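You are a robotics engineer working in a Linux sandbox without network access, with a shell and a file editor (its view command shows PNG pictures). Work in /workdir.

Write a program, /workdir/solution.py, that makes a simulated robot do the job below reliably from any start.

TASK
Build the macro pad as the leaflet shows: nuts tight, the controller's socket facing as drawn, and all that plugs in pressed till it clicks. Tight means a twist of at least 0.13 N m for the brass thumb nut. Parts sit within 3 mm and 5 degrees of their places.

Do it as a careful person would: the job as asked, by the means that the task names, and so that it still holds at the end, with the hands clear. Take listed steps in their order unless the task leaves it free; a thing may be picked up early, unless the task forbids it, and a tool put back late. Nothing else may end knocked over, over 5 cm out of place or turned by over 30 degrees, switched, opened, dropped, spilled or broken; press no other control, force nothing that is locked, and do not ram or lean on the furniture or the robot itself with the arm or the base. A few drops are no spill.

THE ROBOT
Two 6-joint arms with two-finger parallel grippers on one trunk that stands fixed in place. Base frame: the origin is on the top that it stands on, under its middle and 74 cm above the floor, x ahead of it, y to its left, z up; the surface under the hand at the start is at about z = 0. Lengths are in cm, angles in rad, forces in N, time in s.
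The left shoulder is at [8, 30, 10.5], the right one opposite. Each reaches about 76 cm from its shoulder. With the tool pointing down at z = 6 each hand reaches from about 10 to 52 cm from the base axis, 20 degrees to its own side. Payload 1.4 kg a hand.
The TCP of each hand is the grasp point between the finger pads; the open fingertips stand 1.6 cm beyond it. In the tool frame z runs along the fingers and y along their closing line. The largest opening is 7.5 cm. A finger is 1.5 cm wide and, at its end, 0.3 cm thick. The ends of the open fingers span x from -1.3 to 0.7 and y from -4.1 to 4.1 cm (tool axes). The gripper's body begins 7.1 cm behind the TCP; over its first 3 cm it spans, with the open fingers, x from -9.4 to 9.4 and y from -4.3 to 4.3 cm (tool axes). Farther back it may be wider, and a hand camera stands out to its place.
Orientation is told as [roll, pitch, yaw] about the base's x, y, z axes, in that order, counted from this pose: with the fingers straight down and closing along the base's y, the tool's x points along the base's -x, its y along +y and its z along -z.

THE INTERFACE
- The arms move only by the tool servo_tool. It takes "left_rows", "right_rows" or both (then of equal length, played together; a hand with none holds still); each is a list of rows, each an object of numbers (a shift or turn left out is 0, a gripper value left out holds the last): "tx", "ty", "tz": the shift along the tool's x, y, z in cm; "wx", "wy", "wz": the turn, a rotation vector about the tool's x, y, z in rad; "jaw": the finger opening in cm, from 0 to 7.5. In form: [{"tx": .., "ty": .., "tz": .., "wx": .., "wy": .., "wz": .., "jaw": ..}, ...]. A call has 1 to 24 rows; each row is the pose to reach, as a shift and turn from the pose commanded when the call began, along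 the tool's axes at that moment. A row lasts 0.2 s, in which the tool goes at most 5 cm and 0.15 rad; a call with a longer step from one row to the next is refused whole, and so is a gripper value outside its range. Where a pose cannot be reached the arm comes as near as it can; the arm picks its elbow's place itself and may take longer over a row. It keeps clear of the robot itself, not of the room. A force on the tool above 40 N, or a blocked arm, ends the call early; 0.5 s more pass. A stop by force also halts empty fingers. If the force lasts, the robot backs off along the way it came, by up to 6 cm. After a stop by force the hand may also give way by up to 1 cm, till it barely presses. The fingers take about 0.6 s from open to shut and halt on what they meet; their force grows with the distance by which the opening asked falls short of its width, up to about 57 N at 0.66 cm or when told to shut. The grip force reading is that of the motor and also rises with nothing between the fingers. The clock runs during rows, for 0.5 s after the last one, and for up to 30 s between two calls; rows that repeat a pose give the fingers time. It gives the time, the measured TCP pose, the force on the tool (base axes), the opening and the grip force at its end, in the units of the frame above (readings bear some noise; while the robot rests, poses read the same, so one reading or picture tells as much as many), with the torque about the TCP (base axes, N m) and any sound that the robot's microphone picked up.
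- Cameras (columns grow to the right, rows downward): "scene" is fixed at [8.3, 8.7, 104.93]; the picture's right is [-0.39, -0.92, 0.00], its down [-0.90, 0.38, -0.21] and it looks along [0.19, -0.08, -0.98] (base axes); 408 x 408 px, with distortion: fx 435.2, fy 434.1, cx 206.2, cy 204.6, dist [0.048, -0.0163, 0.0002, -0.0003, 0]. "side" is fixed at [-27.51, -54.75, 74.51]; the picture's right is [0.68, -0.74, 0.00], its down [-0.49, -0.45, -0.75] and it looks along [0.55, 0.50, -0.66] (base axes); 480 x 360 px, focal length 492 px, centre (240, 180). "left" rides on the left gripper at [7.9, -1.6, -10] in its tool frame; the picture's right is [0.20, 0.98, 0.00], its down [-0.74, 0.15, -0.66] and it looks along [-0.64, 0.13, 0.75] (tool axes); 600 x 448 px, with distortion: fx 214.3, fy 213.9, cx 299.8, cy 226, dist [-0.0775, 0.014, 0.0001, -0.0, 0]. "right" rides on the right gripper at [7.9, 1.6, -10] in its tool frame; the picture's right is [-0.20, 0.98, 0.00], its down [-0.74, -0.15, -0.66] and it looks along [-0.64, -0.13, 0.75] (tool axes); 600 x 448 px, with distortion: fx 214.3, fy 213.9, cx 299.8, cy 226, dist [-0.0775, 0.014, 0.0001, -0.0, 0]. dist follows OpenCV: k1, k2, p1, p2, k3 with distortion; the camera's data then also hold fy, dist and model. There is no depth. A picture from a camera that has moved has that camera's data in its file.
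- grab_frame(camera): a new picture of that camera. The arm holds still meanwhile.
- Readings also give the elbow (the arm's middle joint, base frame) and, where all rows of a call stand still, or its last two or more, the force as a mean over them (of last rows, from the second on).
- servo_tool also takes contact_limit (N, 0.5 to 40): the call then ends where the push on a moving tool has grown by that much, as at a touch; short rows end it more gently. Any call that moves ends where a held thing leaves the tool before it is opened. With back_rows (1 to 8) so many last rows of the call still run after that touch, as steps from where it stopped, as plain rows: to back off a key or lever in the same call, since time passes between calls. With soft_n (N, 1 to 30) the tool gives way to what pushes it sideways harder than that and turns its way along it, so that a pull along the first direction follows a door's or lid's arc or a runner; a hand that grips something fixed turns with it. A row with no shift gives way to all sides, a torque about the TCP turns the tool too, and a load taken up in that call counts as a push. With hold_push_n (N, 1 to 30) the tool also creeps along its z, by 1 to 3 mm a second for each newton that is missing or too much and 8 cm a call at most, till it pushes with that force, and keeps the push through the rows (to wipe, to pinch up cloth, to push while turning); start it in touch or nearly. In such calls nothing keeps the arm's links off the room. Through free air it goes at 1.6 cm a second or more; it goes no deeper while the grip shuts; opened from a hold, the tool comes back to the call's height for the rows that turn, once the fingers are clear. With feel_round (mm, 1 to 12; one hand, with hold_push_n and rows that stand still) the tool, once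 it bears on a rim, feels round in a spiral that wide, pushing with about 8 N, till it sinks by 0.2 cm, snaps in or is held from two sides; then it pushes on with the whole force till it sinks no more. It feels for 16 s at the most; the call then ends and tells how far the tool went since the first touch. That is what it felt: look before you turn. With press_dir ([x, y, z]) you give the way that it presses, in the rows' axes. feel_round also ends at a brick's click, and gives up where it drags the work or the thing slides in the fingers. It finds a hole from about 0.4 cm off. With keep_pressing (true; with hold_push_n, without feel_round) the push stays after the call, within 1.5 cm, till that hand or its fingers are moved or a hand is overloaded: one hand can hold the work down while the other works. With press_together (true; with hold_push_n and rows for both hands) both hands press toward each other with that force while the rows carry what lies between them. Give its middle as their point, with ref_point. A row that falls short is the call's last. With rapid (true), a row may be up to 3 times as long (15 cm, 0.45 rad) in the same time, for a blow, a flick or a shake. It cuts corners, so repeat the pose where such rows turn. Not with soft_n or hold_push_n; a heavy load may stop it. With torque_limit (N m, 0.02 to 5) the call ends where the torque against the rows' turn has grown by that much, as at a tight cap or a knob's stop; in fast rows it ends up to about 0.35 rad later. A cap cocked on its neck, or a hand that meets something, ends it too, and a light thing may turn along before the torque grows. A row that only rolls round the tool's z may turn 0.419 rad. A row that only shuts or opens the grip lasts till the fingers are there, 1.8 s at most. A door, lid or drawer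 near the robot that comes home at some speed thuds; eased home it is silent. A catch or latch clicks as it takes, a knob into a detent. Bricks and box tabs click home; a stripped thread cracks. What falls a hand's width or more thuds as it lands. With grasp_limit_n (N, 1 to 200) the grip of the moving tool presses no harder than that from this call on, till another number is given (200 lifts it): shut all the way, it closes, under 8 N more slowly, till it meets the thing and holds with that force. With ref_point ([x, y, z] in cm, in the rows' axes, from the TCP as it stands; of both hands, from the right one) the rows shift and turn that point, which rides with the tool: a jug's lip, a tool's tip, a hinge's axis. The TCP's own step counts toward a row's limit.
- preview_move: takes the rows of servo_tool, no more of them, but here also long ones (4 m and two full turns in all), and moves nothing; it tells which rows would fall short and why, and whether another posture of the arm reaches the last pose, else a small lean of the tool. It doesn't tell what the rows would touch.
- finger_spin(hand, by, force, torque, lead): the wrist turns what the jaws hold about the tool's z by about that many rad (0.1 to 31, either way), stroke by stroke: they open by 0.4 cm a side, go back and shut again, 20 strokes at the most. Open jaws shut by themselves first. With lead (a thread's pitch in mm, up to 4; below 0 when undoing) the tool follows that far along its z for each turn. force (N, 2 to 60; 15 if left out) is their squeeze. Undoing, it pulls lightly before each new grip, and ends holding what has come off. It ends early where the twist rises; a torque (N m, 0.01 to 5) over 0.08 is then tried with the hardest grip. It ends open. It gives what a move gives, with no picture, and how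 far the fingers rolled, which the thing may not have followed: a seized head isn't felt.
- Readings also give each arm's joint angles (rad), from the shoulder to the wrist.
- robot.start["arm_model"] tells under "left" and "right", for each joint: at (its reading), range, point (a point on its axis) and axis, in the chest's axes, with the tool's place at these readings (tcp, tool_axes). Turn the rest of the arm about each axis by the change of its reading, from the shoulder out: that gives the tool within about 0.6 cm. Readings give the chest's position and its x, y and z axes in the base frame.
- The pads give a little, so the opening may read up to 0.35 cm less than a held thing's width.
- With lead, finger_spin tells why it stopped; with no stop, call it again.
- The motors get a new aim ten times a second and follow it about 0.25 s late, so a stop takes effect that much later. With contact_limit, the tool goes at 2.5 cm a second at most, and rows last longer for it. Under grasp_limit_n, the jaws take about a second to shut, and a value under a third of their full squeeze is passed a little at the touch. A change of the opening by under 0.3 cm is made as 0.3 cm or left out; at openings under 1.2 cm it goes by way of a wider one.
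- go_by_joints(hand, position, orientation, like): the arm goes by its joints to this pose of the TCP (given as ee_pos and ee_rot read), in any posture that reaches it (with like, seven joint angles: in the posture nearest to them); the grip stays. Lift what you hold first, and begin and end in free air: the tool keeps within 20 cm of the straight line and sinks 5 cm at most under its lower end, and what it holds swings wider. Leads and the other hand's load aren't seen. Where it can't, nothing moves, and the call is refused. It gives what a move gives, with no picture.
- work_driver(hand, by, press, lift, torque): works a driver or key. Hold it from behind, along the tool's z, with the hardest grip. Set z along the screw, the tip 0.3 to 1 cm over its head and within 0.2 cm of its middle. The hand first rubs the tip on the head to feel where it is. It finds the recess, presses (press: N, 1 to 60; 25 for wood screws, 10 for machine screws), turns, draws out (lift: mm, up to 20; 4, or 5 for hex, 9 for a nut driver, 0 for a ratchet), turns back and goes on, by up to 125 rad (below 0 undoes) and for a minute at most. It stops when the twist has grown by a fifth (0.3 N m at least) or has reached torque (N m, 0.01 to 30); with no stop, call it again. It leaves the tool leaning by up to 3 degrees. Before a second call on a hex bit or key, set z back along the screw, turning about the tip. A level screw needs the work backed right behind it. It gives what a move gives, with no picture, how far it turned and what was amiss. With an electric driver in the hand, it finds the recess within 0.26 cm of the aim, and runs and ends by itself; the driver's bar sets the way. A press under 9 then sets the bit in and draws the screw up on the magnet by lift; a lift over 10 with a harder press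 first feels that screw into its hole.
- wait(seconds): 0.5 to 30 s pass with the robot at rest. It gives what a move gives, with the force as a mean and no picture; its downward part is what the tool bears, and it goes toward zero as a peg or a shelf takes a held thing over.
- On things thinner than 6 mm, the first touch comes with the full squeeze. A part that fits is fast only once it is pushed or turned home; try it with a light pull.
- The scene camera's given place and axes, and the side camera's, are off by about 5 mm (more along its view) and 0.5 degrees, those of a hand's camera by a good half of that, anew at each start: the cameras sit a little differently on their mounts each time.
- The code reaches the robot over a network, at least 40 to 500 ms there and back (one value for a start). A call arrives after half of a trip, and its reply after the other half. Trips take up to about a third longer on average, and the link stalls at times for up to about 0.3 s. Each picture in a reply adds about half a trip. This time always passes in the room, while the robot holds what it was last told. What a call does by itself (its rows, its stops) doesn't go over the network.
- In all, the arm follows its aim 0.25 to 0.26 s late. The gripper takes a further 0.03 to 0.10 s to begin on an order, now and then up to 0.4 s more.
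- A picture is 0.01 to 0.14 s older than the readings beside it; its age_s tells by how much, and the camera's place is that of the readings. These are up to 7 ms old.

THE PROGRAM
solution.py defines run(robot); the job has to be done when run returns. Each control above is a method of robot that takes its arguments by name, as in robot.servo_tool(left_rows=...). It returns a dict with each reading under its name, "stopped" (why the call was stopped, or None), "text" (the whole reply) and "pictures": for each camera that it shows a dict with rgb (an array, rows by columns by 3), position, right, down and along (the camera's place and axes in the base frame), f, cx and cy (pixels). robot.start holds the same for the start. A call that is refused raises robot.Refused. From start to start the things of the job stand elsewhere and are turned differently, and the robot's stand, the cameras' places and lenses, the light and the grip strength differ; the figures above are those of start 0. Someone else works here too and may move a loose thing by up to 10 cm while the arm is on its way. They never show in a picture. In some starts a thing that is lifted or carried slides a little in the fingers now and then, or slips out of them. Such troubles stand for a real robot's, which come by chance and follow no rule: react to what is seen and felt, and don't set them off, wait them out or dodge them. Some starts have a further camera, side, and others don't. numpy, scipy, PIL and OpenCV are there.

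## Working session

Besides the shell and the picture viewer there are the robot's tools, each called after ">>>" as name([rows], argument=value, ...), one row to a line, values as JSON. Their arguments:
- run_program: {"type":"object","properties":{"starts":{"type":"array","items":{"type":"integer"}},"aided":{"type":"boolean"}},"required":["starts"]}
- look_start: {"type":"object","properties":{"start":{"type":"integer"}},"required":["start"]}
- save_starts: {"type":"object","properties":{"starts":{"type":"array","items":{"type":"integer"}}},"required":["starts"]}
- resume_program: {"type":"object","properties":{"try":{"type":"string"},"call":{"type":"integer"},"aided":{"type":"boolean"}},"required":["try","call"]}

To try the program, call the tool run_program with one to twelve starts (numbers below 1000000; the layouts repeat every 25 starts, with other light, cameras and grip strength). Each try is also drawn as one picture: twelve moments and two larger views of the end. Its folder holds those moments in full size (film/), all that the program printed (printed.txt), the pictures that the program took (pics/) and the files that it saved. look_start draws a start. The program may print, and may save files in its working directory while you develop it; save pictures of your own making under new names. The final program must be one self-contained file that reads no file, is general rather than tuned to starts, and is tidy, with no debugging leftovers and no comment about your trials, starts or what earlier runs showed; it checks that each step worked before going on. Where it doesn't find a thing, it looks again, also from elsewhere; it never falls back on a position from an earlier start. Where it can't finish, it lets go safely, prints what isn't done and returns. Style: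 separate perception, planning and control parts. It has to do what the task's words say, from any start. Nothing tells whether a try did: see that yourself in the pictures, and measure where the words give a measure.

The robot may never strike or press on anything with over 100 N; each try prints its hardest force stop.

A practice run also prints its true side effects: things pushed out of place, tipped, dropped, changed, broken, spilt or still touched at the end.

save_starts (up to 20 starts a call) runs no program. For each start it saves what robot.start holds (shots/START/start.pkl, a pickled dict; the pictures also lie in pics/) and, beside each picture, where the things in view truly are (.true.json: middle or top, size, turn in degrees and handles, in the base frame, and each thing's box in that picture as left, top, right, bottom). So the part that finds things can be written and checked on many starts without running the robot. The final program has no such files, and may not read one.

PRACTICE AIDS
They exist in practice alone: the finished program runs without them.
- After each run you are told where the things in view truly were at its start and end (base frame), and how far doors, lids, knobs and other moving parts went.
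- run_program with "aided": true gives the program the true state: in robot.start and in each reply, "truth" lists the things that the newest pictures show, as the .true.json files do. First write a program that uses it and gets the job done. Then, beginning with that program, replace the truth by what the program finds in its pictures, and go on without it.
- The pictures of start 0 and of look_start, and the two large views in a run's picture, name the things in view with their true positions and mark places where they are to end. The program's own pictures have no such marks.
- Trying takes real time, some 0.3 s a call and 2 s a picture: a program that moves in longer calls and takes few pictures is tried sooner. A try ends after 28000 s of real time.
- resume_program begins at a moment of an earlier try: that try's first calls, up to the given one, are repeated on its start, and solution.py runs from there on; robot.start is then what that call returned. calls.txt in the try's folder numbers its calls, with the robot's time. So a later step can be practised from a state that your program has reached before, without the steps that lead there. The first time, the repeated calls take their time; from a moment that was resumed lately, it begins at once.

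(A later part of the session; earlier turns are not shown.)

```bash
cd /workdir; cat src/60_arm.py src/50_room.py
```

```text
# ================================================================ control: one arm

ROW_KEYS = ("tx", "ty", "tz", "wx", "wy", "wz")


class Trouble(Exception):
    """A step did not work."""


class NoWay(Trouble):
    """A hand can't get to a pose."""


class Arm:
    """One arm, moved to true poses of its hand."""

    def __init__(self, robot, side):
        self.robot, self.side = robot, side
        self.body = Body(side, robot.start)
        self.other = None
        self.thing = self.grasp = self.held = None      # what it holds, how, and that thing's pose in the hand's frame
        self.clicks = 0                                 # how many were heard during its moves, less the pops that undo one
        self.fell_short = False                         # whether its last move ended before its last row
        self.stuck = False                              # whether it could not go on along its last way
        self.table_colour = None
        self._note(robot.start)

    def _note(self, reply):
        self.reading, self.opening = read_pose(reply, self.side), reply[self.side + "_width"]
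        self.squeeze = reply[self.side + "_finger_force"]

    @property
    def hand(self):
        return self.body.hand(self.reading)

    @property
    def load(self):
        return carry_balls(self.held, self.thing.balls) if self.thing else NO_LOAD

    def grips(self):
        """Whether the fingers stand as far apart as they do on the thing of its grasp."""
        return -0.25 - self.grasp.play < self.opening - self.grasp.width < 0.25

    def balls(self):
        joints = self.body.joints(self.reading)
        return np.vstack([self.body.arm_balls(joints), self.body.hand_balls(joints),
                          carry_balls(self.hand, finger_balls(self.opening))])

    def view_of(self, picture):
        balls = np.vstack([self.body.arm_balls(self.body.joints(self.reading)), self.other.balls(), MAST])
        view = View(picture, self.body, self.reading, self.opening, balls, self.table_colour)
        self.table_colour = view.table
        return view

    def look(self):
        return self.view_of(self.robot.grab_frame(camera=self.side)["pictures"][self.side])

    def play(self, rows, **options):
        """Plays rows; True if a limit on the torque ended them."""
        try:
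            reply = self.robot.servo_tool(**{self.side + "_rows": rows}, **options)
        except self.robot.Refused as refusal:
            raise Trouble(f"a move was refused: {refusal}")
        self._note(reply)
        released = "left the tool" in (reply["stopped"] or "") and not self.thing
        self.fell_short = "out of reach" in reply["text"] or released
        heard = " ".join(line for line in reply["text"].splitlines() if "heard" in line)
        self.clicks += heard.count("snap") + heard.count("click") - heard.count("pop")
        if self.thing and not self.grips():
            raise Trouble(f"the {self.thing.name} has slipped")
        if "leant" in reply["text"]:
            raise Trouble("the arm has met something")
        limited = "torque_limit" in options and "torque" in (reply["stopped"] or "")
        if reply["stopped"] and not limited and not released:
            raise Trouble(reply["stopped"])
        return limited

    def _row(self, reading, jaw):
        row = dict(zip(ROW_KEYS, twist_of(inverse(self.reading) @ reading).tolist()))
        return row if jaw is None else dict(row, jaw=float(jaw))

    def follow(self, hands, jaw=None, stride=4.2, **options):
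        """Moves the hand through these poses; the fingers go to the jaw once it has reached the first."""
        steps, last = [], self.reading
        for index, goal in enumerate(map(self.body.reading_for, hands)):
            gap = twist_of(inverse(last) @ goal)
            count = math.ceil(max(norm(gap[:3]) / stride, norm(gap[3:]) / 0.146, 0.5))
            steps += [(blend(last, goal, (i + 1) / count), jaw if index else None) for i in range(count)]
            last = goal
        shortfalls = 0
        while steps:
            gap = twist_of(inverse(self.reading) @ steps[0][0])
            count = math.ceil(max(norm(gap[:3]) / 4.9, norm(gap[3:]) / 0.148))
            steps[:0] = [(blend(self.reading, steps[0][0], i / count), None) for i in range(1, count)]
            count = next((i for i, (step, _) in enumerate(steps[:24]) if norm(turn_vector(inverse(self.reading) @ step)) > 3.0), 24)
            self.play([self._row(*step) for step in steps[:count]], **options)
            misses = [norm(twist_of(inverse(self.reading) @ step) * [1, 1, 1, 5, 5, 5]) for step, _ in steps[:count]]
            reached = np.argmin(misses) if self.fell_short else len(misses) - 1
            steps, shortfalls = steps[reached + 1:], shortfalls + self.fell_short
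            self.stuck = misses[reached] > 4.5 or shortfalls > 8
            if self.stuck:
                raise Trouble("the arm did not get there")

    def swing(self, hand):
        """Goes to a pose by a way that the robot finds itself."""
        reading, self.stuck = self.body.reading_for(hand), False
        turn = Rotation.from_matrix(reading[:3, :3] @ TOOL_DOWN.T).as_euler("xyz")
        try:
            self._note(self.robot.go_by_joints(hand=self.side, position=reading[:3, 3].tolist(), orientation=turn.tolist(),
                                               like=np.insert(self.body.chain.solve(reading), 2, 0).tolist()))
        except self.robot.Refused as refusal:
            raise Trouble(f"a move was refused: {refusal}")

    def may_follow(self, hands, way=()):
        """Whether the robot's own check lets the hand follow these poses, once it has come along a way."""
        way = way[::-math.ceil(len(way) / 16) or 1][::-1]
        gaps = np.array([twist_of(inverse(self.reading) @ self.body.reading_for(hand)) for hand in [*way, *hands]])
        for last, turn in zip(gaps[:, 3:], gaps[1:, 3:]):
            if norm(turn - last) > math.pi:      # it has gone past half a turn
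                turn -= 2 * math.pi * unit(turn)
        rows = [dict(zip(ROW_KEYS, gap)) for gap in gaps.tolist()]
        try:
            text = self.robot.preview_move(**{self.side + "_rows": rows})["text"]
        except self.robot.Refused:
            return False
        short = re.search(r"fall short: [^(]*?(\d+) \(", text)
        return not (short and int(short[1]) > len(way) and "robot's body" in text)

    def miss(self, hand, lever=3.0):
        """How far the hand is from a pose, counting a turn by what it does at the lever's end."""
        gap = twist_of(inverse(self.hand) @ hand)
        return math.hypot(norm(gap[:3]), lever * norm(gap[3:]))

    def settle(self, hand, within=0.12, lever=3.0, tries=3):
        """Corrects the hand's pose till it is near enough."""
        for _ in range(tries):
            if self.miss(hand, lever) > within:
                self.follow([hand], stride=1.5)

    def set_jaw(self, opening, **options):
        self.play([{"jaw": float(opening)}], **options)

    def press(self, force, twist=0.0):
        """Goes straight down till the hand pushes with this force, twisting to and fro meanwhile."""
        rows = [{"wz": twist * way} for way in (0, 1, 1, -1, -1, 0)] if twist else [{}] * 4
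        self.play(rows, hold_push_n=force, press_dir=(-self.hand[2, :3]).tolist())

    def nudge(self, shifts, **options):
        """Shifts the hand's aim, one row for each shift (base axes, all from the present aim)."""
        self.play([dict(zip(ROW_KEYS, (self.hand[:3, :3].T @ shift).tolist())) for shift in np.array(shifts, float)], **options)

    def drag(self, shift, force):
        """Moves the hand by a level shift while it pushes down with this force."""
        shares = np.linspace(0, 1, math.ceil(norm(shift) / 0.4) + 1)[1:]
        self.nudge(np.outer(shares, shift), hold_push_n=force, press_dir=(-self.hand[2, :3]).tolist())

    def twirl(self, place, yaw, jaw, step, **options):
        """Sets the fingers, then turns the upright hand at a place to a yaw; True if a limit on the torque ended that."""
        start = hand_yaw(self.hand)
        turn = wrapped(yaw - start)
        hands = [tool_pose(place, start + turn * share) for share in np.linspace(0, 1, math.ceil(abs(turn) / step) + 1)[1:]]
        pause = [] if jaw is None else [{"jaw": jaw}] * 3
        return self.play(pause + [self._row(self.body.reading_for(hand), None) for hand in hands], **options)


# ================================================================ planning: ways through the air

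# The trunk between the arms, as balls (x, y, z, radius).
MAST = np.array([(0, 0, 0, 6.2), (0, 0, 3.5, 6.2), (0, 0, 8, 4.8), (0, 0, 12, 3.8)]
                + [(-0.25 * (z - 12), 0, z, 3.4) for z in range(16, 50, 4)], float)
BENCH_GAPS = (2.6, 4.4)           # from the table's right edge to the bench beside it: at the near end, and farther on
BENCH_PIPE = (3.7, 8.3, 1.1)      # a pipe along the bench: gap, z, radius
LEAFLET_SLOPE = 1.08
CRUISE = 8.6          # the grasp point's height between places
DETOURS = ((), (30.0,), (22.0,), (26.0, 0.8), (32.0, 0.4), (20.0, 0.4))      # inner radius, fan
NO_LOAD = np.zeros((0, 4))


def ball_gaps(first, second):
    return np.linalg.norm(first[:, None, :3] - second[:, :3], axis=-1) - first[:, None, 3] - second[:, 3]


def carry_balls(frame, balls):
    return np.c_[carry(frame, balls[:, :3]), balls[:, 3]]


def finger_balls(opening):
    slices = ((0, 0.2, 1.0, 0.6), (-0.7, 0.3, -0.5, 1.3), (-1.2, 0.6, -2.5, 1.7), (-3, 0.8, -4, 1.8),
              (-0.8, 1.0, -5.5, 1.7), (-4.6, 1.0, -5.7, 1.7))
    return np.array([(x, side * (opening / 2 + y), z, radius) for x, y, z, radius in slices for side in (-1, 1)])


class Room:
    """What the arms have to keep clear of."""

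    def __init__(self, scene):
        self.scene = scene

    def margin(self, balls):
        """The least gap between these balls and the furniture, the leaflets and the trunk."""
        x, y, z, radius = balls.T
        beyond = self.scene.table_end - y
        gaps = [np.interp(x, (10, 14), BENCH_GAPS) - beyond - radius, ball_gaps(balls, MAST),
                np.hypot(BENCH_PIPE[0] - beyond, BENCH_PIPE[1] - z) - BENCH_PIPE[2] - radius]
        if x.max() > 35:
            feet, places = self.scene.leaflets.T[:, :, None]
            front = (feet - x) * math.sin(LEAFLET_SLOPE) + z * math.cos(LEAFLET_SLOPE)
            gaps.append(np.hypot(np.maximum(front, 0), np.maximum(np.abs(y - places) - 0.4 - 0.09 * z, 0)) - radius)
        return min(gap.min() for gap in gaps)

    def headroom(self, balls):
        """The least gap between these balls and the things on the table."""
        low = balls[balls[:, 2] - balls[:, 3] < 6]
        return (low[:, 2] - low[:, 3] - np.maximum(self.scene.heights(low[:, :3], 1.5), 1.2)).min() if len(low) else math.inf

    def clearance(self, body, hand, opening=WIDE_OPEN, load=NO_LOAD, others=NO_LOAD):
        """The least gap of an arm with its hand at this pose to the room, to itself and to other balls."""
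        joints = body.posture(hand, 0.015)
        if joints is None:
            return -math.inf
        links, gripper = body.arm_balls(joints), body.hand_balls(joints)
        moving = np.vstack([gripper[:-2], carry_balls(hand, np.vstack([finger_balls(opening), load]))])
        whole = np.vstack([moving, gripper[-2:], links[11:]])
        return min(self.margin(whole), self.headroom(gripper), ball_gaps(moving, links[:10]).min(),
                   ball_gaps(whole, others).min(initial=99) - 1.0)

    def above(self, body, hand, height, *bulk):
        """A pose over another at about this height: straight above it if that is clear, else a little aside."""
        def worth(option):
            return min(self.clearance(body, option, *bulk), 1.5) - 0.15 * distance(option, hand) - 0.3 * max(height - option[2, 3], 0)

        straight = raised(body, hand, height)
        if worth(straight) > 1.0:
            return straight
        aside = [raised(body, shifted(*shift) @ hand, height) for reach in (2.5, 5.0) for shift in disc(reach, 0)[::3]]
        return max([straight] + aside, key=worth)

    def parking(self, body):
        """Where a hand waits."""
        for bearing in np.sign(body.chain.foot[1]) * np.radians([45, 30, 15, 0]):
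            hand = tool_pose([*(body.chain.foot + 22 * np.array([math.cos(bearing), math.sin(bearing)])), 11], bearing)
            if self.clearance(body, hand) > 3.5:
                break
        return hand


def raised(body, hand, height):
    """The pose above another at this height; where the arm can't get there, as high as it can."""
    for level in np.arange(height, hand[2, 3], -1.0):
        higher = body.leaning(shifted(z=level - hand[2, 3]) @ hand, 0.2)
        if higher is not None:
            return higher
    return hand


def sweep(body, start, end, inner=None, fan=math.pi):
    """Poses from one pose to another round the arm's foot, by way of an inner radius within a fan if one is given."""
    def polar(hand):
        away = hand[:2, 3] - body.chain.foot
        bearing = math.atan2(away[1], away[0])
        return np.array([norm(away), bearing, hand[2, 3], wrapped(hand_yaw(hand) - bearing)])

    marks = [polar(start), polar(end)]
    leans = [pose(rotation(-UP * hand_yaw(hand)) @ hand[:3, :3]) for hand in (start, end)]
    if inner is not None:
        marks[1:1] = [np.r_[inner, np.clip(mark[1], -fan, fan), max(mark[2], CRUISE), mark[3]] for mark in marks]
    legs = [max(math.hypot(b[0] - a[0], (b[1] - a[1]) * max(a[0], b[0]), b[2] - a[2]) / 4.0,
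                abs(b[1] + b[3] - a[1] - a[3]) / 0.135, abs(b[3] - a[3]) / 0.2, 1e-3) for a, b in zip(marks, marks[1:])]
    count = math.ceil(max(sum(legs), norm(turn_vector(inverse(leans[0]) @ leans[1])) / 0.1))
    stations, path = np.cumsum([0] + legs) / sum(legs), []
    for share in np.arange(1, count) / count:
        reach, bearing, height, turn = (np.interp(share, stations, values) for values in np.array(marks).T)
        spot = body.chain.foot + reach * np.array([math.cos(bearing), math.sin(bearing)])
        hand = flat_pose(*spot, height, bearing + turn) @ blend(*leans, share)
        leant = body.leaning(hand)
        path.append(hand if leant is None else leant)
    return path + [end]


def route(room, body, start, goal, opening=WIDE_OPEN, load=NO_LOAD, others=NO_LOAD):
    """Poses that lead up from the start, across and down to the goal; None if no way is clear."""
    def clear(hand):
        return room.clearance(body, hand, opening, load, others)

    def sag(hand):
        return CRUISE - 3.6 - carry(hand, load[:, :3])[:, 2].min(initial=99)

    if clear(goal) < -0.5:
        return None
    first, last = (room.above(body, hand, CRUISE, opening, load, others) for hand in (start, goal))
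    wanted, least = min(2.0, clear(first), clear(last)) - 0.4, min(0.0, clear(first), clear(last)) - 0.3
    ways = []
    for detour in DETOURS:
        path = sweep(body, first, last, *detour)
        gap = min(clear(hand) for hand in path)
        droop = max(map(sag, path)) - max(sag(first), sag(last), 0)
        if gap > least and droop < 1.6:
            ways.append((max(wanted - gap, droop), [first] + path + [goal]))
            if ways[-1][0] <= 0:
                break
    return min(ways, key=lambda way: way[0], default=(0, None))[1]


class Survey:
    """Chooses the places to look from, so that the table is seen twice and from many postures."""

    GOOD = 4.5      # pixels per cm
    LEAST_GAIN = {"left": 4, "right": 14}      # cells

    def __init__(self, room, lens, variant, near=None):
        self.room, self.lens, self.variant, self.grid = room, lens, variant, Grid(2.0)
        self.points = self.grid.points(0.5)
        x, y = self.grid.x, self.grid.y
        wanted = (x > 1) & (x < 54) & (y < min(31, room.scene.kit_end + 7)) if near is None else np.hypot(x - near[0, 3], y - near[1, 3]) < 13
        wanted &= np.hypot(x, y) > 7
        self.wanted = {"left": wanted & (y > -6), "right": wanted & (y < 8)}
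        self.seen = np.zeros(self.grid.shape)
        self.candidates, self.rolls = {}, {"left": [], "right": []}

    def concerns(self, body):
        return self.wanted[body.side].sum() > 20

    def _cover(self, camera, clear):
        pixels = self.lens.project(carry(inverse(camera), self.points))
        steep = camera[2, 3] / np.linalg.norm(self.points - camera[:3, 3], axis=-1)
        return clear(pixels) & (level_sharpness(self.lens, camera, self.points) * steep > self.GOOD)

    def add(self, view):
        self.rolls[view.body.side].append(view.body.joints(view.reading)[5])
        self.seen += self._cover(view.camera, lambda pixels: view.shows(pixels, 12))

    def _prepare(self, body):
        free = cv2.erode(beside_gripper(self.lens, body, WIDE_OPEN), np.ones((25, 25)), borderValue=0)
        found = []
        for reach, bearing, turn, pitch in itertools.product(
                (17, 25, 33, 39), np.radians(np.arange(-100, 101, 20) + 7 * self.variant % 20), (-1.7, -0.85, 0, 0.85, 1.7), (0.25, 0)):
            spot = body.chain.foot + reach * np.array([math.cos(bearing), math.sin(bearing)])
            hand = tool_pose([*spot, 11.5], bearing + turn, pitch)
            joints = body.posture(hand, 0.06)
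            if joints is not None:
                cover = self._cover(hand @ body.camera_in_hand(),
                                    lambda pixels: sample(free, pixels, cv2.INTER_NEAREST, cv2.BORDER_CONSTANT) > 0)
                found.append((hand, joints, cover))
        return found

    def next_way(self, body, start, others):
        """The way to the pose that shows most of the wanted cells still unseen; None if none is worth it."""
        if body.side not in self.candidates:
            self.candidates[body.side] = self._prepare(body)
        need = np.select([self.seen == 0, self.seen == 1], [1.0, 0.3]) * self.wanted[body.side]
        need *= self.grid.y > self.room.scene.table_end
        options, here = self.candidates[body.side], body.chain.solve(start, stretch=True)
        gains = np.array([need[cover].sum() for _, _, cover in options])
        effort = np.array([1 + 0.12 * np.abs(joints - here).max()
                           + 0.3 * (np.abs(self.rolls[body.side] - joints[5]) < 0.6).sum() for _, joints, _ in options])
        for index in np.argsort(-gains / effort):
            hand = options[index][0]
            if gains[index] >= self.LEAST_GAIN[body.side] and self.room.clearance(body, hand, others=others) > 3.5:
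                way = route(self.room, body, start, hand, others=others)
                if way is not None:
                    del options[index]
                    return way
        return None
```

```bash
cd /workdir; cat lg.sh; grep -nE "=====|TROUBLE|GAVE|DONE|ENOUGH" runs/062_start64/log.txt | cut -c1-170 | head -60
```

```text
#!/bin/bash
# lg.sh run from_call to_call [width] [exclude regex]
awk -v a=$2 -v b=$3 '{c=substr($2,2)+0; if (c>=a && c<=b) print}' runs/$1/log.txt | grep -vE "${5:-zzzz}" | sed -e 's/np.float64//g; s/  */ /g; s/\[ /[/g; s/ \]/]/g; s/true-bel/tb/; s/the commanded pose is now the measured one//; s/.\(_run_module_as_main\|_run_code\|<module>\|attempt\).,//g' | cut -c1-${4:-200}
1:   0.0 c0 ===== 0 look round (real 0 s, cpu 0)
6:  64.7 c35 ===== 1 set up the base (real 141 s, cpu 16)
7:  64.7 c35 ===== 2 lay the cork sheet (real 145 s, cpu 19)
17: 105.5 c60 ===== 3 lay the circuit board (real 186 s, cpu 20)
27: 133.2 c86 ===== 4 lay the spacer (real 226 s, cpu 21)
44: 179.8 c123 ===== 5 lay the switch plate (real 339 s, cpu 22)
55: 215.3 c150 ===== 6 lay the top frame (real 420 s, cpu 23)
63: 236.2 c168 TROUBLE the top frame has slipped ['lay', 'lower', 'thread', 'follow', 'play']
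85: 310.0 c218 ===== 7 look for the small parts (real 597 s, cpu 31)
90: 375.2 c255 ===== 8 start the first nut (real 681 s, cpu 38)
105: 439.5 c296 ===== 9 tighten the first nut (real 788 s, cpu 39)
127: 570.8 c374 ===== 10 start the second nut (real 1086 s, cpu 41)
142: 623.9 c411 ===== 11 tighten the second nut (real 1190 s, cpu 42)
164: 766.5 c494 ===== 12 plug in the controller (real 1504 s, cpu 43)
195: 857.2 c567 ===== 13 plug in the display (real 1654 s, cpu 46)
224: 972.2 c659 TROUBLE the fingers have missed the display ['<module>', 'attempt', 'insert', 'press_home', 'close_on']
231:1048.3 c701 TROUBLE the display is not to be seen ['attempt', 'insert', 'fetch', 'uncover', 'locate']
237:1139.1 c745 TROUBLE the display is not to be seen ['attempt', 'insert', 'fetch', 'uncover', 'locate']
243:1213.9 c784 TROUBLE the display is not to be seen ['attempt', 'insert', 'fetch', 'uncover', 'locate']
249:1287.2 c822 TROUBLE the display is not to be seen ['attempt', 'insert', 'fetch', 'uncover', 'locate']
255:1367.0 c862 TROUBLE the display is not to be seen ['attempt', 'insert', 'fetch', 'uncover', 'locate']
261:1452.2 c905 TROUBLE the display is not to be seen ['attempt', 'insert', 'fetch', 'uncover', 'locate']
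262:1452.2 c905 GAVE UP
263:1452.2 c905 ===== 14 plug in the red switch (real 2500 s, cpu 100)
314:1637.3 c1033 TROUBLE the red switch does not go into its seat ['_run_module_as_main', '_run_code', '<module>', 'attempt', 'insert']
353:1809.2 c1146 TROUBLE the red switch does not go into its seat ['_run_module_as_main', '_run_code', '<module>', 'attempt', 'insert']
388:1976.0 c1254 TROUBLE the red switch does not go into its seat ['_run_module_as_main', '_run_code', '<module>', 'attempt', 'insert']
423:2150.1 c1364 TROUBLE the red switch does not go into its seat ['_run_module_as_main', '_run_code', '<module>', 'attempt', 'insert']
460:2322.5 c1478 TROUBLE the red switch does not go into its seat ['_run_module_as_main', '_run_code', '<module>', 'attempt', 'insert']
472:2353.1 c1501 TROUBLE the red switch has slipped ['insert', 'touch_rim', 'travel', 'follow', 'play']
479:2433.3 c1546 TROUBLE there is no way to move the red switch ['attempt', 'insert', 'fetch', 'uncover', 'put_aside']
480:2433.3 c1546 GAVE UP
481:2433.3 c1546 ===== 15 plug in the yellow switch (real 4426 s, cpu 160)
497:2494.7 c1590 ===== 16 plug in the green switch (real 4588 s, cpu 163)
546:2579.0 c1674 TROUBLE the green switch does not go into its seat ['_run_module_as_main', '_run_code', '<module>', 'attempt', 'insert']
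597:2657.9 c1755 TROUBLE the green switch does not go into its seat ['_run_module_as_main', '_run_code', '<module>', 'attempt', 'insert']
606:2684.3 c1777 TROUBLE stopped in row 1 (right hand): the force on the tool passed its limit at 40 N (the readings are from after the stop); the commanded pose is now t
655:2770.2 c1860 TROUBLE the green switch does not go into its seat ['_run_module_as_main', '_run_code', '<module>', 'attempt', 'insert']
706:2859.2 c1942 TROUBLE the green switch does not go into its seat ['_run_module_as_main', '_run_code', '<module>', 'attempt', 'insert']
757:2936.3 c2019 TROUBLE the green switch does not go into its seat ['_run_module_as_main', '_run_code', '<module>', 'attempt', 'insert']
809:3037.8 c2111 TROUBLE the green switch does not go into its seat ['_run_module_as_main', '_run_code', '<module>', 'attempt', 'insert']
811:3037.8 c2111 GAVE UP
812:3037.8 c2111 ===== 17 plug in the blue switch (real 5716 s, cpu 228)
837:3101.7 c2160 ===== 18 plug in the red keycap (real 5848 s, cpu 233)
863:3176.8 c2220 ENOUGH
```

```bash
cd /workdir; cat devtail.py; cat mkdev.sh
```

```text
# ------------------------------------------------ development wrappers (not part of the final program)
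import pickle, time, traceback, os, json, gzip, copy
np.set_printoptions(suppress=True, linewidth=200, precision=2, floatmode='maxprec')
OPT = dict(limit=1e9, stop_on_trouble=False, last_step=None, resume=None)
#OPTIONS
class D: quiet = False; preview = ''; t0 = time.time(); t = 0; calls = 0; truth = []; reply = {}; log = open('log.txt', 'w', buffering=1); step = 0; B = None; recs = open('recs.pkl', 'wb')
class Enough(BaseException): pass
def P(*a): print(f"{D.t:6.1f} c{D.calls}", *a, file=D.log)
def deg(t): return t * [1, 1, 1, 57.3, 57.3, 57.3]
def show(f): return f"{f[:3,3]} y{np.degrees(yaw_of(f)):.0f} t{np.degrees(tilt_of(f)):.1f}"
TN = {'base': 'macro pad base', 'circuit board': 'green circuit board', 'spacer': 'white spacer', 'switch plate': 'macro pad switch plate', 'top frame': 'orange top frame', 'controller': 'blue controller board'}
def true_of(thing, near):
    n = TN.get(thing.name, thing.name.replace(' switch', ' key switch'))
    c = [t for t in D.truth if n in t['name']]
    if not c: return 'true ?'
    t = min(c, key=lambda t: norm(np.array(t['centre']) - near[:3, 3]))
    mid = (thing.corners[:, 2].min() * (thing in LAYERS) + max(thing.relief(np.zeros(3), 20), 1.5 * ('switch' in thing.name and thing not in LAYERS), 1.2 * (thing is CONTROLLER))) / 2
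    d = np.array(t['centre']) - carry(near, [0, 0, mid])
    return f"true-bel {d} dy{wrapped(t['yaw'] - np.degrees(yaw_of(near)), 360 / (thing.turns or 3600)):.0f} tilt{t['tilt']}"
NAMED = {t.name: t for t in LAYERS + PARTS}
NAMED.update({f'{p.name}#{i}': t for p in PARTS for i, t in enumerate(p.toppled)}); KEYS = {t: k for k, t in NAMED.items()}
class Pk(pickle.Pickler):
    def persistent_id(self, o):
        if isinstance(o, (Plate, Part)): return KEYS[o]
        if isinstance(o, Spy): return 'robot'
    def reducer_override(self, o):
        if isinstance(o, View):
            d = {k: v for k, v in vars(o).items() if k not in ('rgb', 'tones', 'clearance')}
            if 'raw' in d and all(o is not v for v in D.B.scene.views[-1:]): d['ground'] = o.ground; d.pop('raw'); d.pop('free')
            return View.__new__, (View,), d
        return NotImplemented
def checkpoint(name):
    with gzip.open(name + '.pkl.gz', 'wb', 1) as f: Pk(f).dump(D.B)
def load_checkpoint(path, robot):
    class U(pickle.Unpickler):
        def persistent_load(self, k): return robot if k == 'robot' else NAMED[k]
        def find_class(self, m, n): return globals()[n] if n.split('.')[0] in globals() and isinstance(globals().get(n), type) else super().find_class(m, n)
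    return U(gzip.open(path)).load()
class Spy:
    def __init__(s, r): s.r, s.start, s.Refused = r, r.start, r.Refused
    def __getattr__(s, name):
        def call(**k):
            if time.time() - D.t0 > OPT['limit'] or os.path.exists('/workdir/tmp/stop'): raise Enough()
            r = getattr(s.r, name)(**k); D.calls += 1; D.t = r.get('t', D.t); D.truth = r.get('truth') or D.truth
            if name == 'preview_move':
                D.preview = r['text'][:150]
                if 'every row' not in r['text'] and not D.quiet: P('   preview', r['text'])
            elif name != 'grab_frame':
                D.reply = r; x = [l for l in r['text'].split('\n') if l and not l.startswith(('left_', 'right_', 'left joints', 'right joints', 'chest', 't:', 'stops so far'))]
                if x: P('   !', x)
            return r
        return call
def wrap(owner, name):
    def deco(f):
        old = owner[name] if isinstance(owner, dict) else getattr(owner, name)
        new = lambda *a, **k: f(old, *a, **k); new.__name__ = name
        owner.__setitem__(name, new) if isinstance(owner, dict) else setattr(owner, name, new)
    return deco
G = globals()
def feel(arm): return f"w{arm.opening} gf{D.reply.get(arm.side+'_finger_force')} F{D.reply.get(arm.side+'_contact_force')}"
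@wrap(Trouble, '__init__')
def _(old, self, *a):
    old(self, *a); P('TROUBLE', *a, [f.name for f in traceback.extract_stack() if f.name not in ('_', '<lambda>', 'run')][-5:])
    for arm in D.B.handler.arms:
        if arm.thing: P('   held', show(arm.hand @ arm.held), true_of(arm.thing, arm.hand @ arm.held), feel(arm))
        elif arm.grasp: P('   fingers', show(arm.hand), feel(arm))
    if OPT['stop_on_trouble']: raise Enough()
@wrap(Arm, 'look')
def _(old, arm):
    v = old(arm); S = D.B.scene
    pickle.dump(dict(call=D.calls, side=arm.side, reading=arm.reading, opening=arm.opening, errors=arm.body.errors.copy(), mount=arm.body.mount, balls=v.robot_balls, table=v.table,
                     thing=arm.thing and KEYS[arm.thing], held=arm.held, top=S.top and S.top.name, pad=S.pad if S.top in S.marks else None, truth=D.truth, step=D.step,
                     where=[f.name for f in traceback.extract_stack() if f.name not in ('_', '<lambda>', 'look')][-1]), D.recs); D.recs.flush()
    return v
@wrap(Handler, 'tour')
def _(old, *a, **k):
    v = old(*a, **k); P('tour', len(v), 'views'); return v
@wrap(Scene, 'take_stock')
def _(old, S, views):
    old(S, views); P('table', S.table_end, round(S.kit_end), 'leaflet', S.leaflets[S.leaflets[:, 1] < S.kit_end, 0].min())
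    P('plates', *[f"{p.name[:4]} {show(m.frame)} n{len(m.sightings)};" for p, m in S.marks.items()])
    P('finds', *[f"{f.part.name} {f.score:.2f} {f.frame[:2,3].round(0)};" for f in S.finds])
@wrap(Scene, 'search')
def _(old, S, thing, views, near):
    old(S, thing, views, near); f = S.whereabouts(thing); P('search', KEYS[S.finds_of(thing)[0].part] if S.finds_of(thing) else thing.name, len(views), 'views:', None if f is None else show(f) + ' ' + true_of(thing, f))
@wrap(Scene, 'confirm')
def _(old, S, thing, frame, view):
    f = old(S, thing, frame, view)
    P('  confirm', 'NO ' + true_of(thing, frame) if f is None else f"{deg(twist_of(inverse(frame) @ f))} {true_of(thing, f)}", [f'{KEYS[x.part][-2:]} {x.score:.2f}' for x in S.finds if x.part.whole is thing.whole]); return f
@wrap(Handler, 'take')
def _(old, H, m):
    thing, frame = m.thing, m.frame; g = m.grasp; P('take', KEYS[thing], show(frame), m.body.side, f"cost {m.cost:.1f} yaw {np.degrees(g.yaw):.0f} at {g.hand[:3,3]} pitch {np.degrees(math.acos(min(-g.hand[2,2],1))):.0f} fit={g.fitting} touch={g.touching}")
    arm = old(H, m)
    if arm: P('  taken', feel(arm), 'held', deg(twist_of(g.hand @ arm.held)), true_of(thing, arm.hand @ arm.held))
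    return arm
@wrap(Handler, 'put_down')
def _(old, H, arm, place):
    t = arm.thing; P('put', t.name, show(place)); old(H, arm, place); f = H.scene.last_seen[t.whole]; P('  put', show(f), true_of(t, f))
@wrap(Handler, 'shove')
def _(old, H, plate, frame, s):
    P('SHOVE', plate.name, show(frame), round(s.cost, 1), s.body.side, [h[:3, 3] for h in s.hands], s.drag); old(H, plate, frame, s); P('  shoved', true_of(plate, frame))
@wrap(Arm, 'swing')
def _(old, arm, hand):
    P('SWING', show(arm.hand)); old(arm, hand); P('  swung', arm.miss(hand))
@wrap(Fit, '__init__')
def _(old, f, *a):
    old(f, *a); D.fit = f
@wrap(G, 'in_hand')
def _(old, view, thing, guess):
    r = old(view, thing, guess); f = D.fit; P('  in hand', 'ok' if r is not None else 'NO', f"{f.agreeing}/{f.shown}", deg(twist_of(view.hand) * 0 + np.r_[view.hand[:3, :3].T @ (f.frame - guess)[:3, 3], view.hand[:3, :3].T @ turn_vector(f.frame @ inverse(guess))]), true_of(thing, guess if r is None else r)); return r
@wrap(Scene, 'pad_in')
def _(old, S, view):
    was = S.pad; r = old(S, view); f = D.fit; P('  pad', f"{f.agreeing}/{f.shown} good={f.good}", 'NO' if r[0] is None else deg(twist_of(inverse(was) @ r[0]))[[0, 1, 2, 5]]); return r
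@wrap(Scene, 'note_laid')
def _(old, S, plate, frame, pad, view):
    r = old(S, plate, frame, pad, view); f = D.fit; P('  laid', r, f"{f.agreeing}/{f.shown}", deg(twist_of(inverse(frame) @ f.frame)), true_of(plate, frame)); return r
@wrap(Builder, 'thread')
def _(old, B, arm, target, across):
    r = old(B, arm, target, across); P('  thread', r is not None, across, deg(twist_of(inverse(B.scene.pad @ target) @ arm.hand @ arm.held)), feel(arm)); return r
@wrap(Fitter, 'touch_rim')
def _(old, F, across, yaw):
    h = F.arm.held; r = old(F, across, yaw); P('  rim', F.offset(), 'held moved', (F.arm.held - h)[:3, 3], feel(F.arm), true_of(F.seat.part, F.arm.hand @ F.arm.held), f"yaw {np.degrees(wrapped(hand_yaw(F.arm.hand) - yaw_of(F.pad))):.0f}", r, "err", np.array(F.errors)); return r
@wrap(Handler, 'permits')
def _(old, H, m):
    D.quiet = True; r = old(H, m); D.quiet = False; g = m.grasp; P('  permits', r, m.body.side, f"cost {m.cost:.1f} yaw {np.degrees(g.yaw):.0f} lean {g.way[:2]} z {g.hand[2,3]:.1f}", '' if r else D.preview); return r
@wrap(Handler, 'shut')
def _(old, H, arm, thing):
    z = arm.hand[2, 3]; old(H, arm, thing)
    if thing in PARTS: P(f'  shut w{arm.opening} tips {arm.hand[2, 3] - FINGERTIP:.2f} moved {arm.hand[2, 3] - z:.2f}')
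@wrap(Fitter, 'seek')
def _(old, F, search, hops):
    D.hops = []; D.F = F; r = old(F, search, hops); D.F = None; P('  seek', r, len(D.hops), *D.hops); return r
@wrap(Arm, 'nudge')
def _(old, arm, s, **k):
    old(arm, s, **k)
    if getattr(D, 'F', None): D.hops.append(D.F.offset())
    elif arm.thing in LAYERS and len(s) > 20: P('  wiggle', deg(twist_of(inverse(D.B.scene.pad @ shifted(z=POST_TOP + arm.thing.thickness)) @ arm.hand @ arm.held)), feel(arm))
@wrap(Handler, 'close_on')
def _(old, H, arm, thing, frame, grasp, rise):
    r = old(H, arm, thing, frame, grasp, rise)
    if thing in PARTS: P('  closed', feel(arm), deg(twist_of(inverse(frame @ grasp.hand) @ arm.hand)))
    return r
@wrap(Fitter, 'work_in')
def _(old, F):
    c = D.calls; old(F)
    if D.calls > c: D.hops.append(f'W{F.offset()[2]:.2f}')
@wrap(Fitter, 'press')
def _(old, F):
    old(F); r = F.clicked(); P('  home' if F.arm.thing else '  TOP', r, F.offset(), feel(F.arm), true_of(F.seat.part, F.arm.hand @ F.arm.held)); return r
@wrap(Arm, 'twirl')
def _(old, arm, place, yaw, jaw, step, **k):
    y = hand_yaw(arm.hand); r = old(arm, place, yaw, jaw, step, **k)
    if k != {'rapid': True}:
        n = sorted((t for t in D.truth if 'nut' in t['name']), key=lambda t: norm(np.array(t['centre']) - place))[:1]
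        P('  twirl', r, k.get('torque_limit'), f"{wrapped(hand_yaw(arm.hand) - y):.2f}", arm.hand[:3, 3] - place, feel(arm), 'Tz', D.reply[arm.side + '_torque'][2], [(t['centre'][2], t['yaw']) for t in n])
    return r
def failed():
    open('/workdir/tmp/fails', 'a').write('x')
    if os.path.getsize('/workdir/tmp/fails') >= OPT.get('most_fails', 99): open('/workdir/tmp/stop', 'w')
def run(robot):
    spy = Spy(robot); first = 0
    try:
        if OPT['resume']:
            D.B = B = load_checkpoint(OPT['resume'], spy); first = int(OPT['resume'].split('step')[-1][:2]); r = spy.wait(seconds=.5)
            for arm in B.handler.arms: arm._note(r); arm.stuck = False
        else: D.B = B = Builder(spy)
        for D.step, (name, step, args) in list(enumerate(B.steps()))[first:]:
            P(f"===== {D.step} {name} (real {time.time() - D.t0:.0f} s, cpu {time.process_time():.0f})")
            if D.step in OPT.get('skip', ()): continue
            if D.step: checkpoint(f'step{D.step:02}')
            if B.attempt(step, args): 
                P('GAVE UP'); print('gave up', name); failed()
                if D.step < 8 or not OPT.get('go_on'): break
            if D.step == OPT['last_step']: break
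        else: P('DONE'); print('done')
        B.attempt(B.withdraw, ())
    except Enough: P('ENOUGH'); checkpoint('last')
    except Exception: P('EXCEPTION', traceback.format_exc()); print('exception'); failed(); checkpoint('last')
    P(f"end real {time.time() - D.t0:.0f} s")
def restore(robot, run, step):
    D.t0 = time.time()
    spy = Spy(robot); D.B = B = load_checkpoint(f'/workdir/runs/{run}/step{step:02}.pkl.gz' if step != 'last' else f'/workdir/runs/{run}/last.pkl.gz', spy); r = spy.wait(seconds=.5)
    for arm in B.handler.arms: arm._note(r); arm.stuck = False
    return B
setattr(Handler,'<lambda>',Handler.permits)
#!/bin/bash
# ./mkdev.sh "limit=600, stop_on_trouble=True"
cd /workdir; ./build.sh || exit 1; d=/workdir/snap/$(date +%H%M%S); mkdir -p $d
(cat lib.py; sed "s|^#OPTIONS|OPT.update($1)|" devtail.py) > $d/prog.py
echo "import sys; sys.path.insert(0,'$d')
from prog import run" > solution.py; rm -f tmp/stop tmp/fails; cd tmp; python3 -c "import sys; sys.path.insert(0,'..'); import solution"
```

```bash
cd /workdir; ./lg.sh 062_start64 567 662 330; cat vw.py
```

```text
 857.2 c567 ===== 13 plug in the display (real 1654 s, cpu 46)
 857.2 c567 take display [42.26 -20.13 0.] y113 t0.0 right cost 0.0 yaw 0 at [0. 0. 1.98] pitch 0 fit=True touch=False
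 860.3 c569 confirm [-0.24 -0.04 0. 0. 0. 8.77] tb [0.01 0.33 0.01] dy-7 tilt0 ['ay 0.82']
 871.6 c582 shut w2.93 tips 0.50 moved 0.04
 871.6 c582 closed w2.93 gf53.7 F[-0.9, 0.4, -0.2] [0.06 0.03 -0.08 -0.21 -0.33 0.05]
 873.2 c584 in hand NO 5/30 [0.84 -0. 0. 0. -0. -0.] tb [-0.25 0.67 0.05] dy7 tilt0
 873.2 c584 taken w2.93 gf53.6 F[-0.9, 0.3, -1.6] held [0.05 0. -0.08 0. 0. 0.] tb [-0.25 0.67 0.05] dy7 tilt0
 878.1 c586 in hand ok 19/27 [0.58 0.08 0. 0. 0. -0.] tb [1.23 0.09 0.04] dy6 tilt0
 878.1 c586 pad 115/135 good=True [0.03 0.12 -0.09 -0.14]
 881.5 c590 in hand NO 15/28 [-0.02 0.09 0. 0. 0. -0.] tb [1.19 0.11 0.13] dy6 tilt1
 881.5 c590 pad 95/114 good=True [0.15 0.03 -0.1 -0.29]
 881.5 c590 rim [-0.12 0.39 -0.15] held moved [0.53 0.07 0.08] w2.93 gf53.6 F[-1.0, 0.3, 3.5] tb [1.15 0.12 0.21] dy6 tilt1 yaw 0 True err [0.08 -0.45]
 881.5 c590 seek True 0
 888.0 c595 home False [-0.16 0.53 -0.4] w2.93 gf53.7 F[-1.2, -2.4, 6.8] tb [1.21 0.2 0.16] dy5 tilt3
 889.6 c597 in hand NO 14/27 [-0.03 -0. 0. 0. 0. -0.] tb [1.09 0.14 0.2] dy6 tilt3
 889.6 c597 pad 121/142 good=True [0.11 0.02 -0.09 -0.28]
 894.6 c603 in hand NO 12/29 [0.04 0.05 -0. 0. -0. -0.] tb [1.3 0.14 0.16] dy5 tilt2
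 894.6 c603 pad 110/132 good=True [-0.01 0.1 -0.1 -0.02]
 894.6 c603 rim [-0.08 -0.15 0.38] held moved [0.29 0.07 -0.48] w2.93 gf53.4 F[0.4, -1.0, 0.4] tb [1.6 0.12 -0.32] dy5 tilt2 yaw 0 True err [0.08 -0.45 -0.4]
 922.6 c617 seek False 14 [-0.13 0.05 0.34] [-0.04 0.28 0.44] [-0.09 0.5 0.49] [-0.06 0.11 0.37] [-0.18 0.42 0.37] [-0.02 -0.02 0.35] [-0.14 0.24 0.42] [-0.07 0.28 0.41] [-0.07 0.02 0.36] [-0.02 0.1 0.36] [0.05 0.42 0.4] [0.09 0.09 0.35] [0.06 0.44 0.35] [-0.05 0.38 0.35]
 924.2 c619 in hand ok 21/27 [0.02 -0.03 0. -0. 0. 0.01] tb [1.51 0.15 -0.34] dy5 tilt3
 924.2 c619 pad 109/131 good=True [-0.02 0.1 -0.09 -0.01]
 927.6 c623 in hand NO 13/28 [0.04 0.02 0. -0. 0. 0.] tb [1.43 0.2 -0.36] dy5 tilt3
 927.6 c623 pad 83/105 good=True [0.08 -0.01 -0.08 -0.15]
 927.6 c623 rim [-0.2 0.47 0.38] held moved [0.07 -0.01 -0.08] w2.91 gf53.1 F[0.7, 0.6, 5.3] tb [1.48 0.2 -0.44] dy5 tilt3 yaw 2 True err [0.08 -0.45 -0.4 -0.48]
 941.7 c630 seek True 7 [-0.07 -0.02 0.4] [0.02 0.38 0.37] [-0.3 0.28 0.41] [-0.2 0.34 0.39] [-0.06 0.22 0.38] [0.02 0.12 0.37] [0.07 0.39 0.15]
 948.1 c635 home False [0.06 0.43 0.13] w2.91 gf52.5 F[0.4, -1.1, 6.1] tb [1.63 0.2 -0.38] dy4 tilt2
 961.3 c648 TOP False [-0.75 0.56 0.44] w0.63 gf0.6 F[-0.7, -1.9, 4.9] tb [2.45 0.2 -0.69] dy4 tilt2
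 972.2 c659 shut w0.0 tips 2.74 moved 0.06
 972.2 c659 TROUBLE the fingers have missed the display [  'insert', 'press_home', 'close_on']
 972.2 c659 fingers [16.63 -2.22 4.3] y-169 t179.7 w0.0 gf5.6 F[0.8, 0.0, -0.7]
 974.6 c662 search display 1 views: None
# vw.py run start call,call,... [cols] [scale] [box]: views with believed outlines
import sys
from rec import *
run,s=sys.argv[1],int(sys.argv[1].split('start')[1]); calls=eval('['+sys.argv[2]+']'); cols=int(sys.argv[3]); sc=float(sys.argv[4]); box=eval(sys.argv[5]) if len(sys.argv)>5 else (0,0,600,448)
V=views_of(run,s); R=recs(run); ims=[]
for c in calls:
    i=min(range(len(V)),key=lambda i:abs(R[i]['call']-c)); v=V[i]; r=v.rec
    im=(255*(v.raw[...,::-1]/255.)**.75).astype(np.uint8); im=up(im[box[1]:box[3],box[0]:box[2]],sc)
    def dots(P,col):
        for p in (v.project(P)-box[:2]+.5)*sc-.5:
            if np.abs(p).max()<5000: cv2.circle(im,tuple(int(x) for x in p.round()),0 if sc<1.5 else 1,col,-1)
    if len(sys.argv)<7:
        if r['thing']:
            t=NAMED[r['thing']]; dots(carry(v.hand@r['held'],t.points if t in LAYERS else t.corners),(0,0,255))
        if r['pad'] is not None: t=NAMED[r['top']]; dots(carry(r['pad']@shifted(z=LAYER_TOP[t]),t.points),(0,255,255))
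    ims.append(cv2.putText(im,f"c{r['call']} {r['where']}",(3,14),0,.5,(0,255,255)))
cv2.imwrite('v/a.png',montage(ims,cols))
```

```bash
cd /workdir; python3 vw.py 062_start64 "569,584,586,590" 2 2.2 "(170,150,470,400)"
```

```text
(no output)
```

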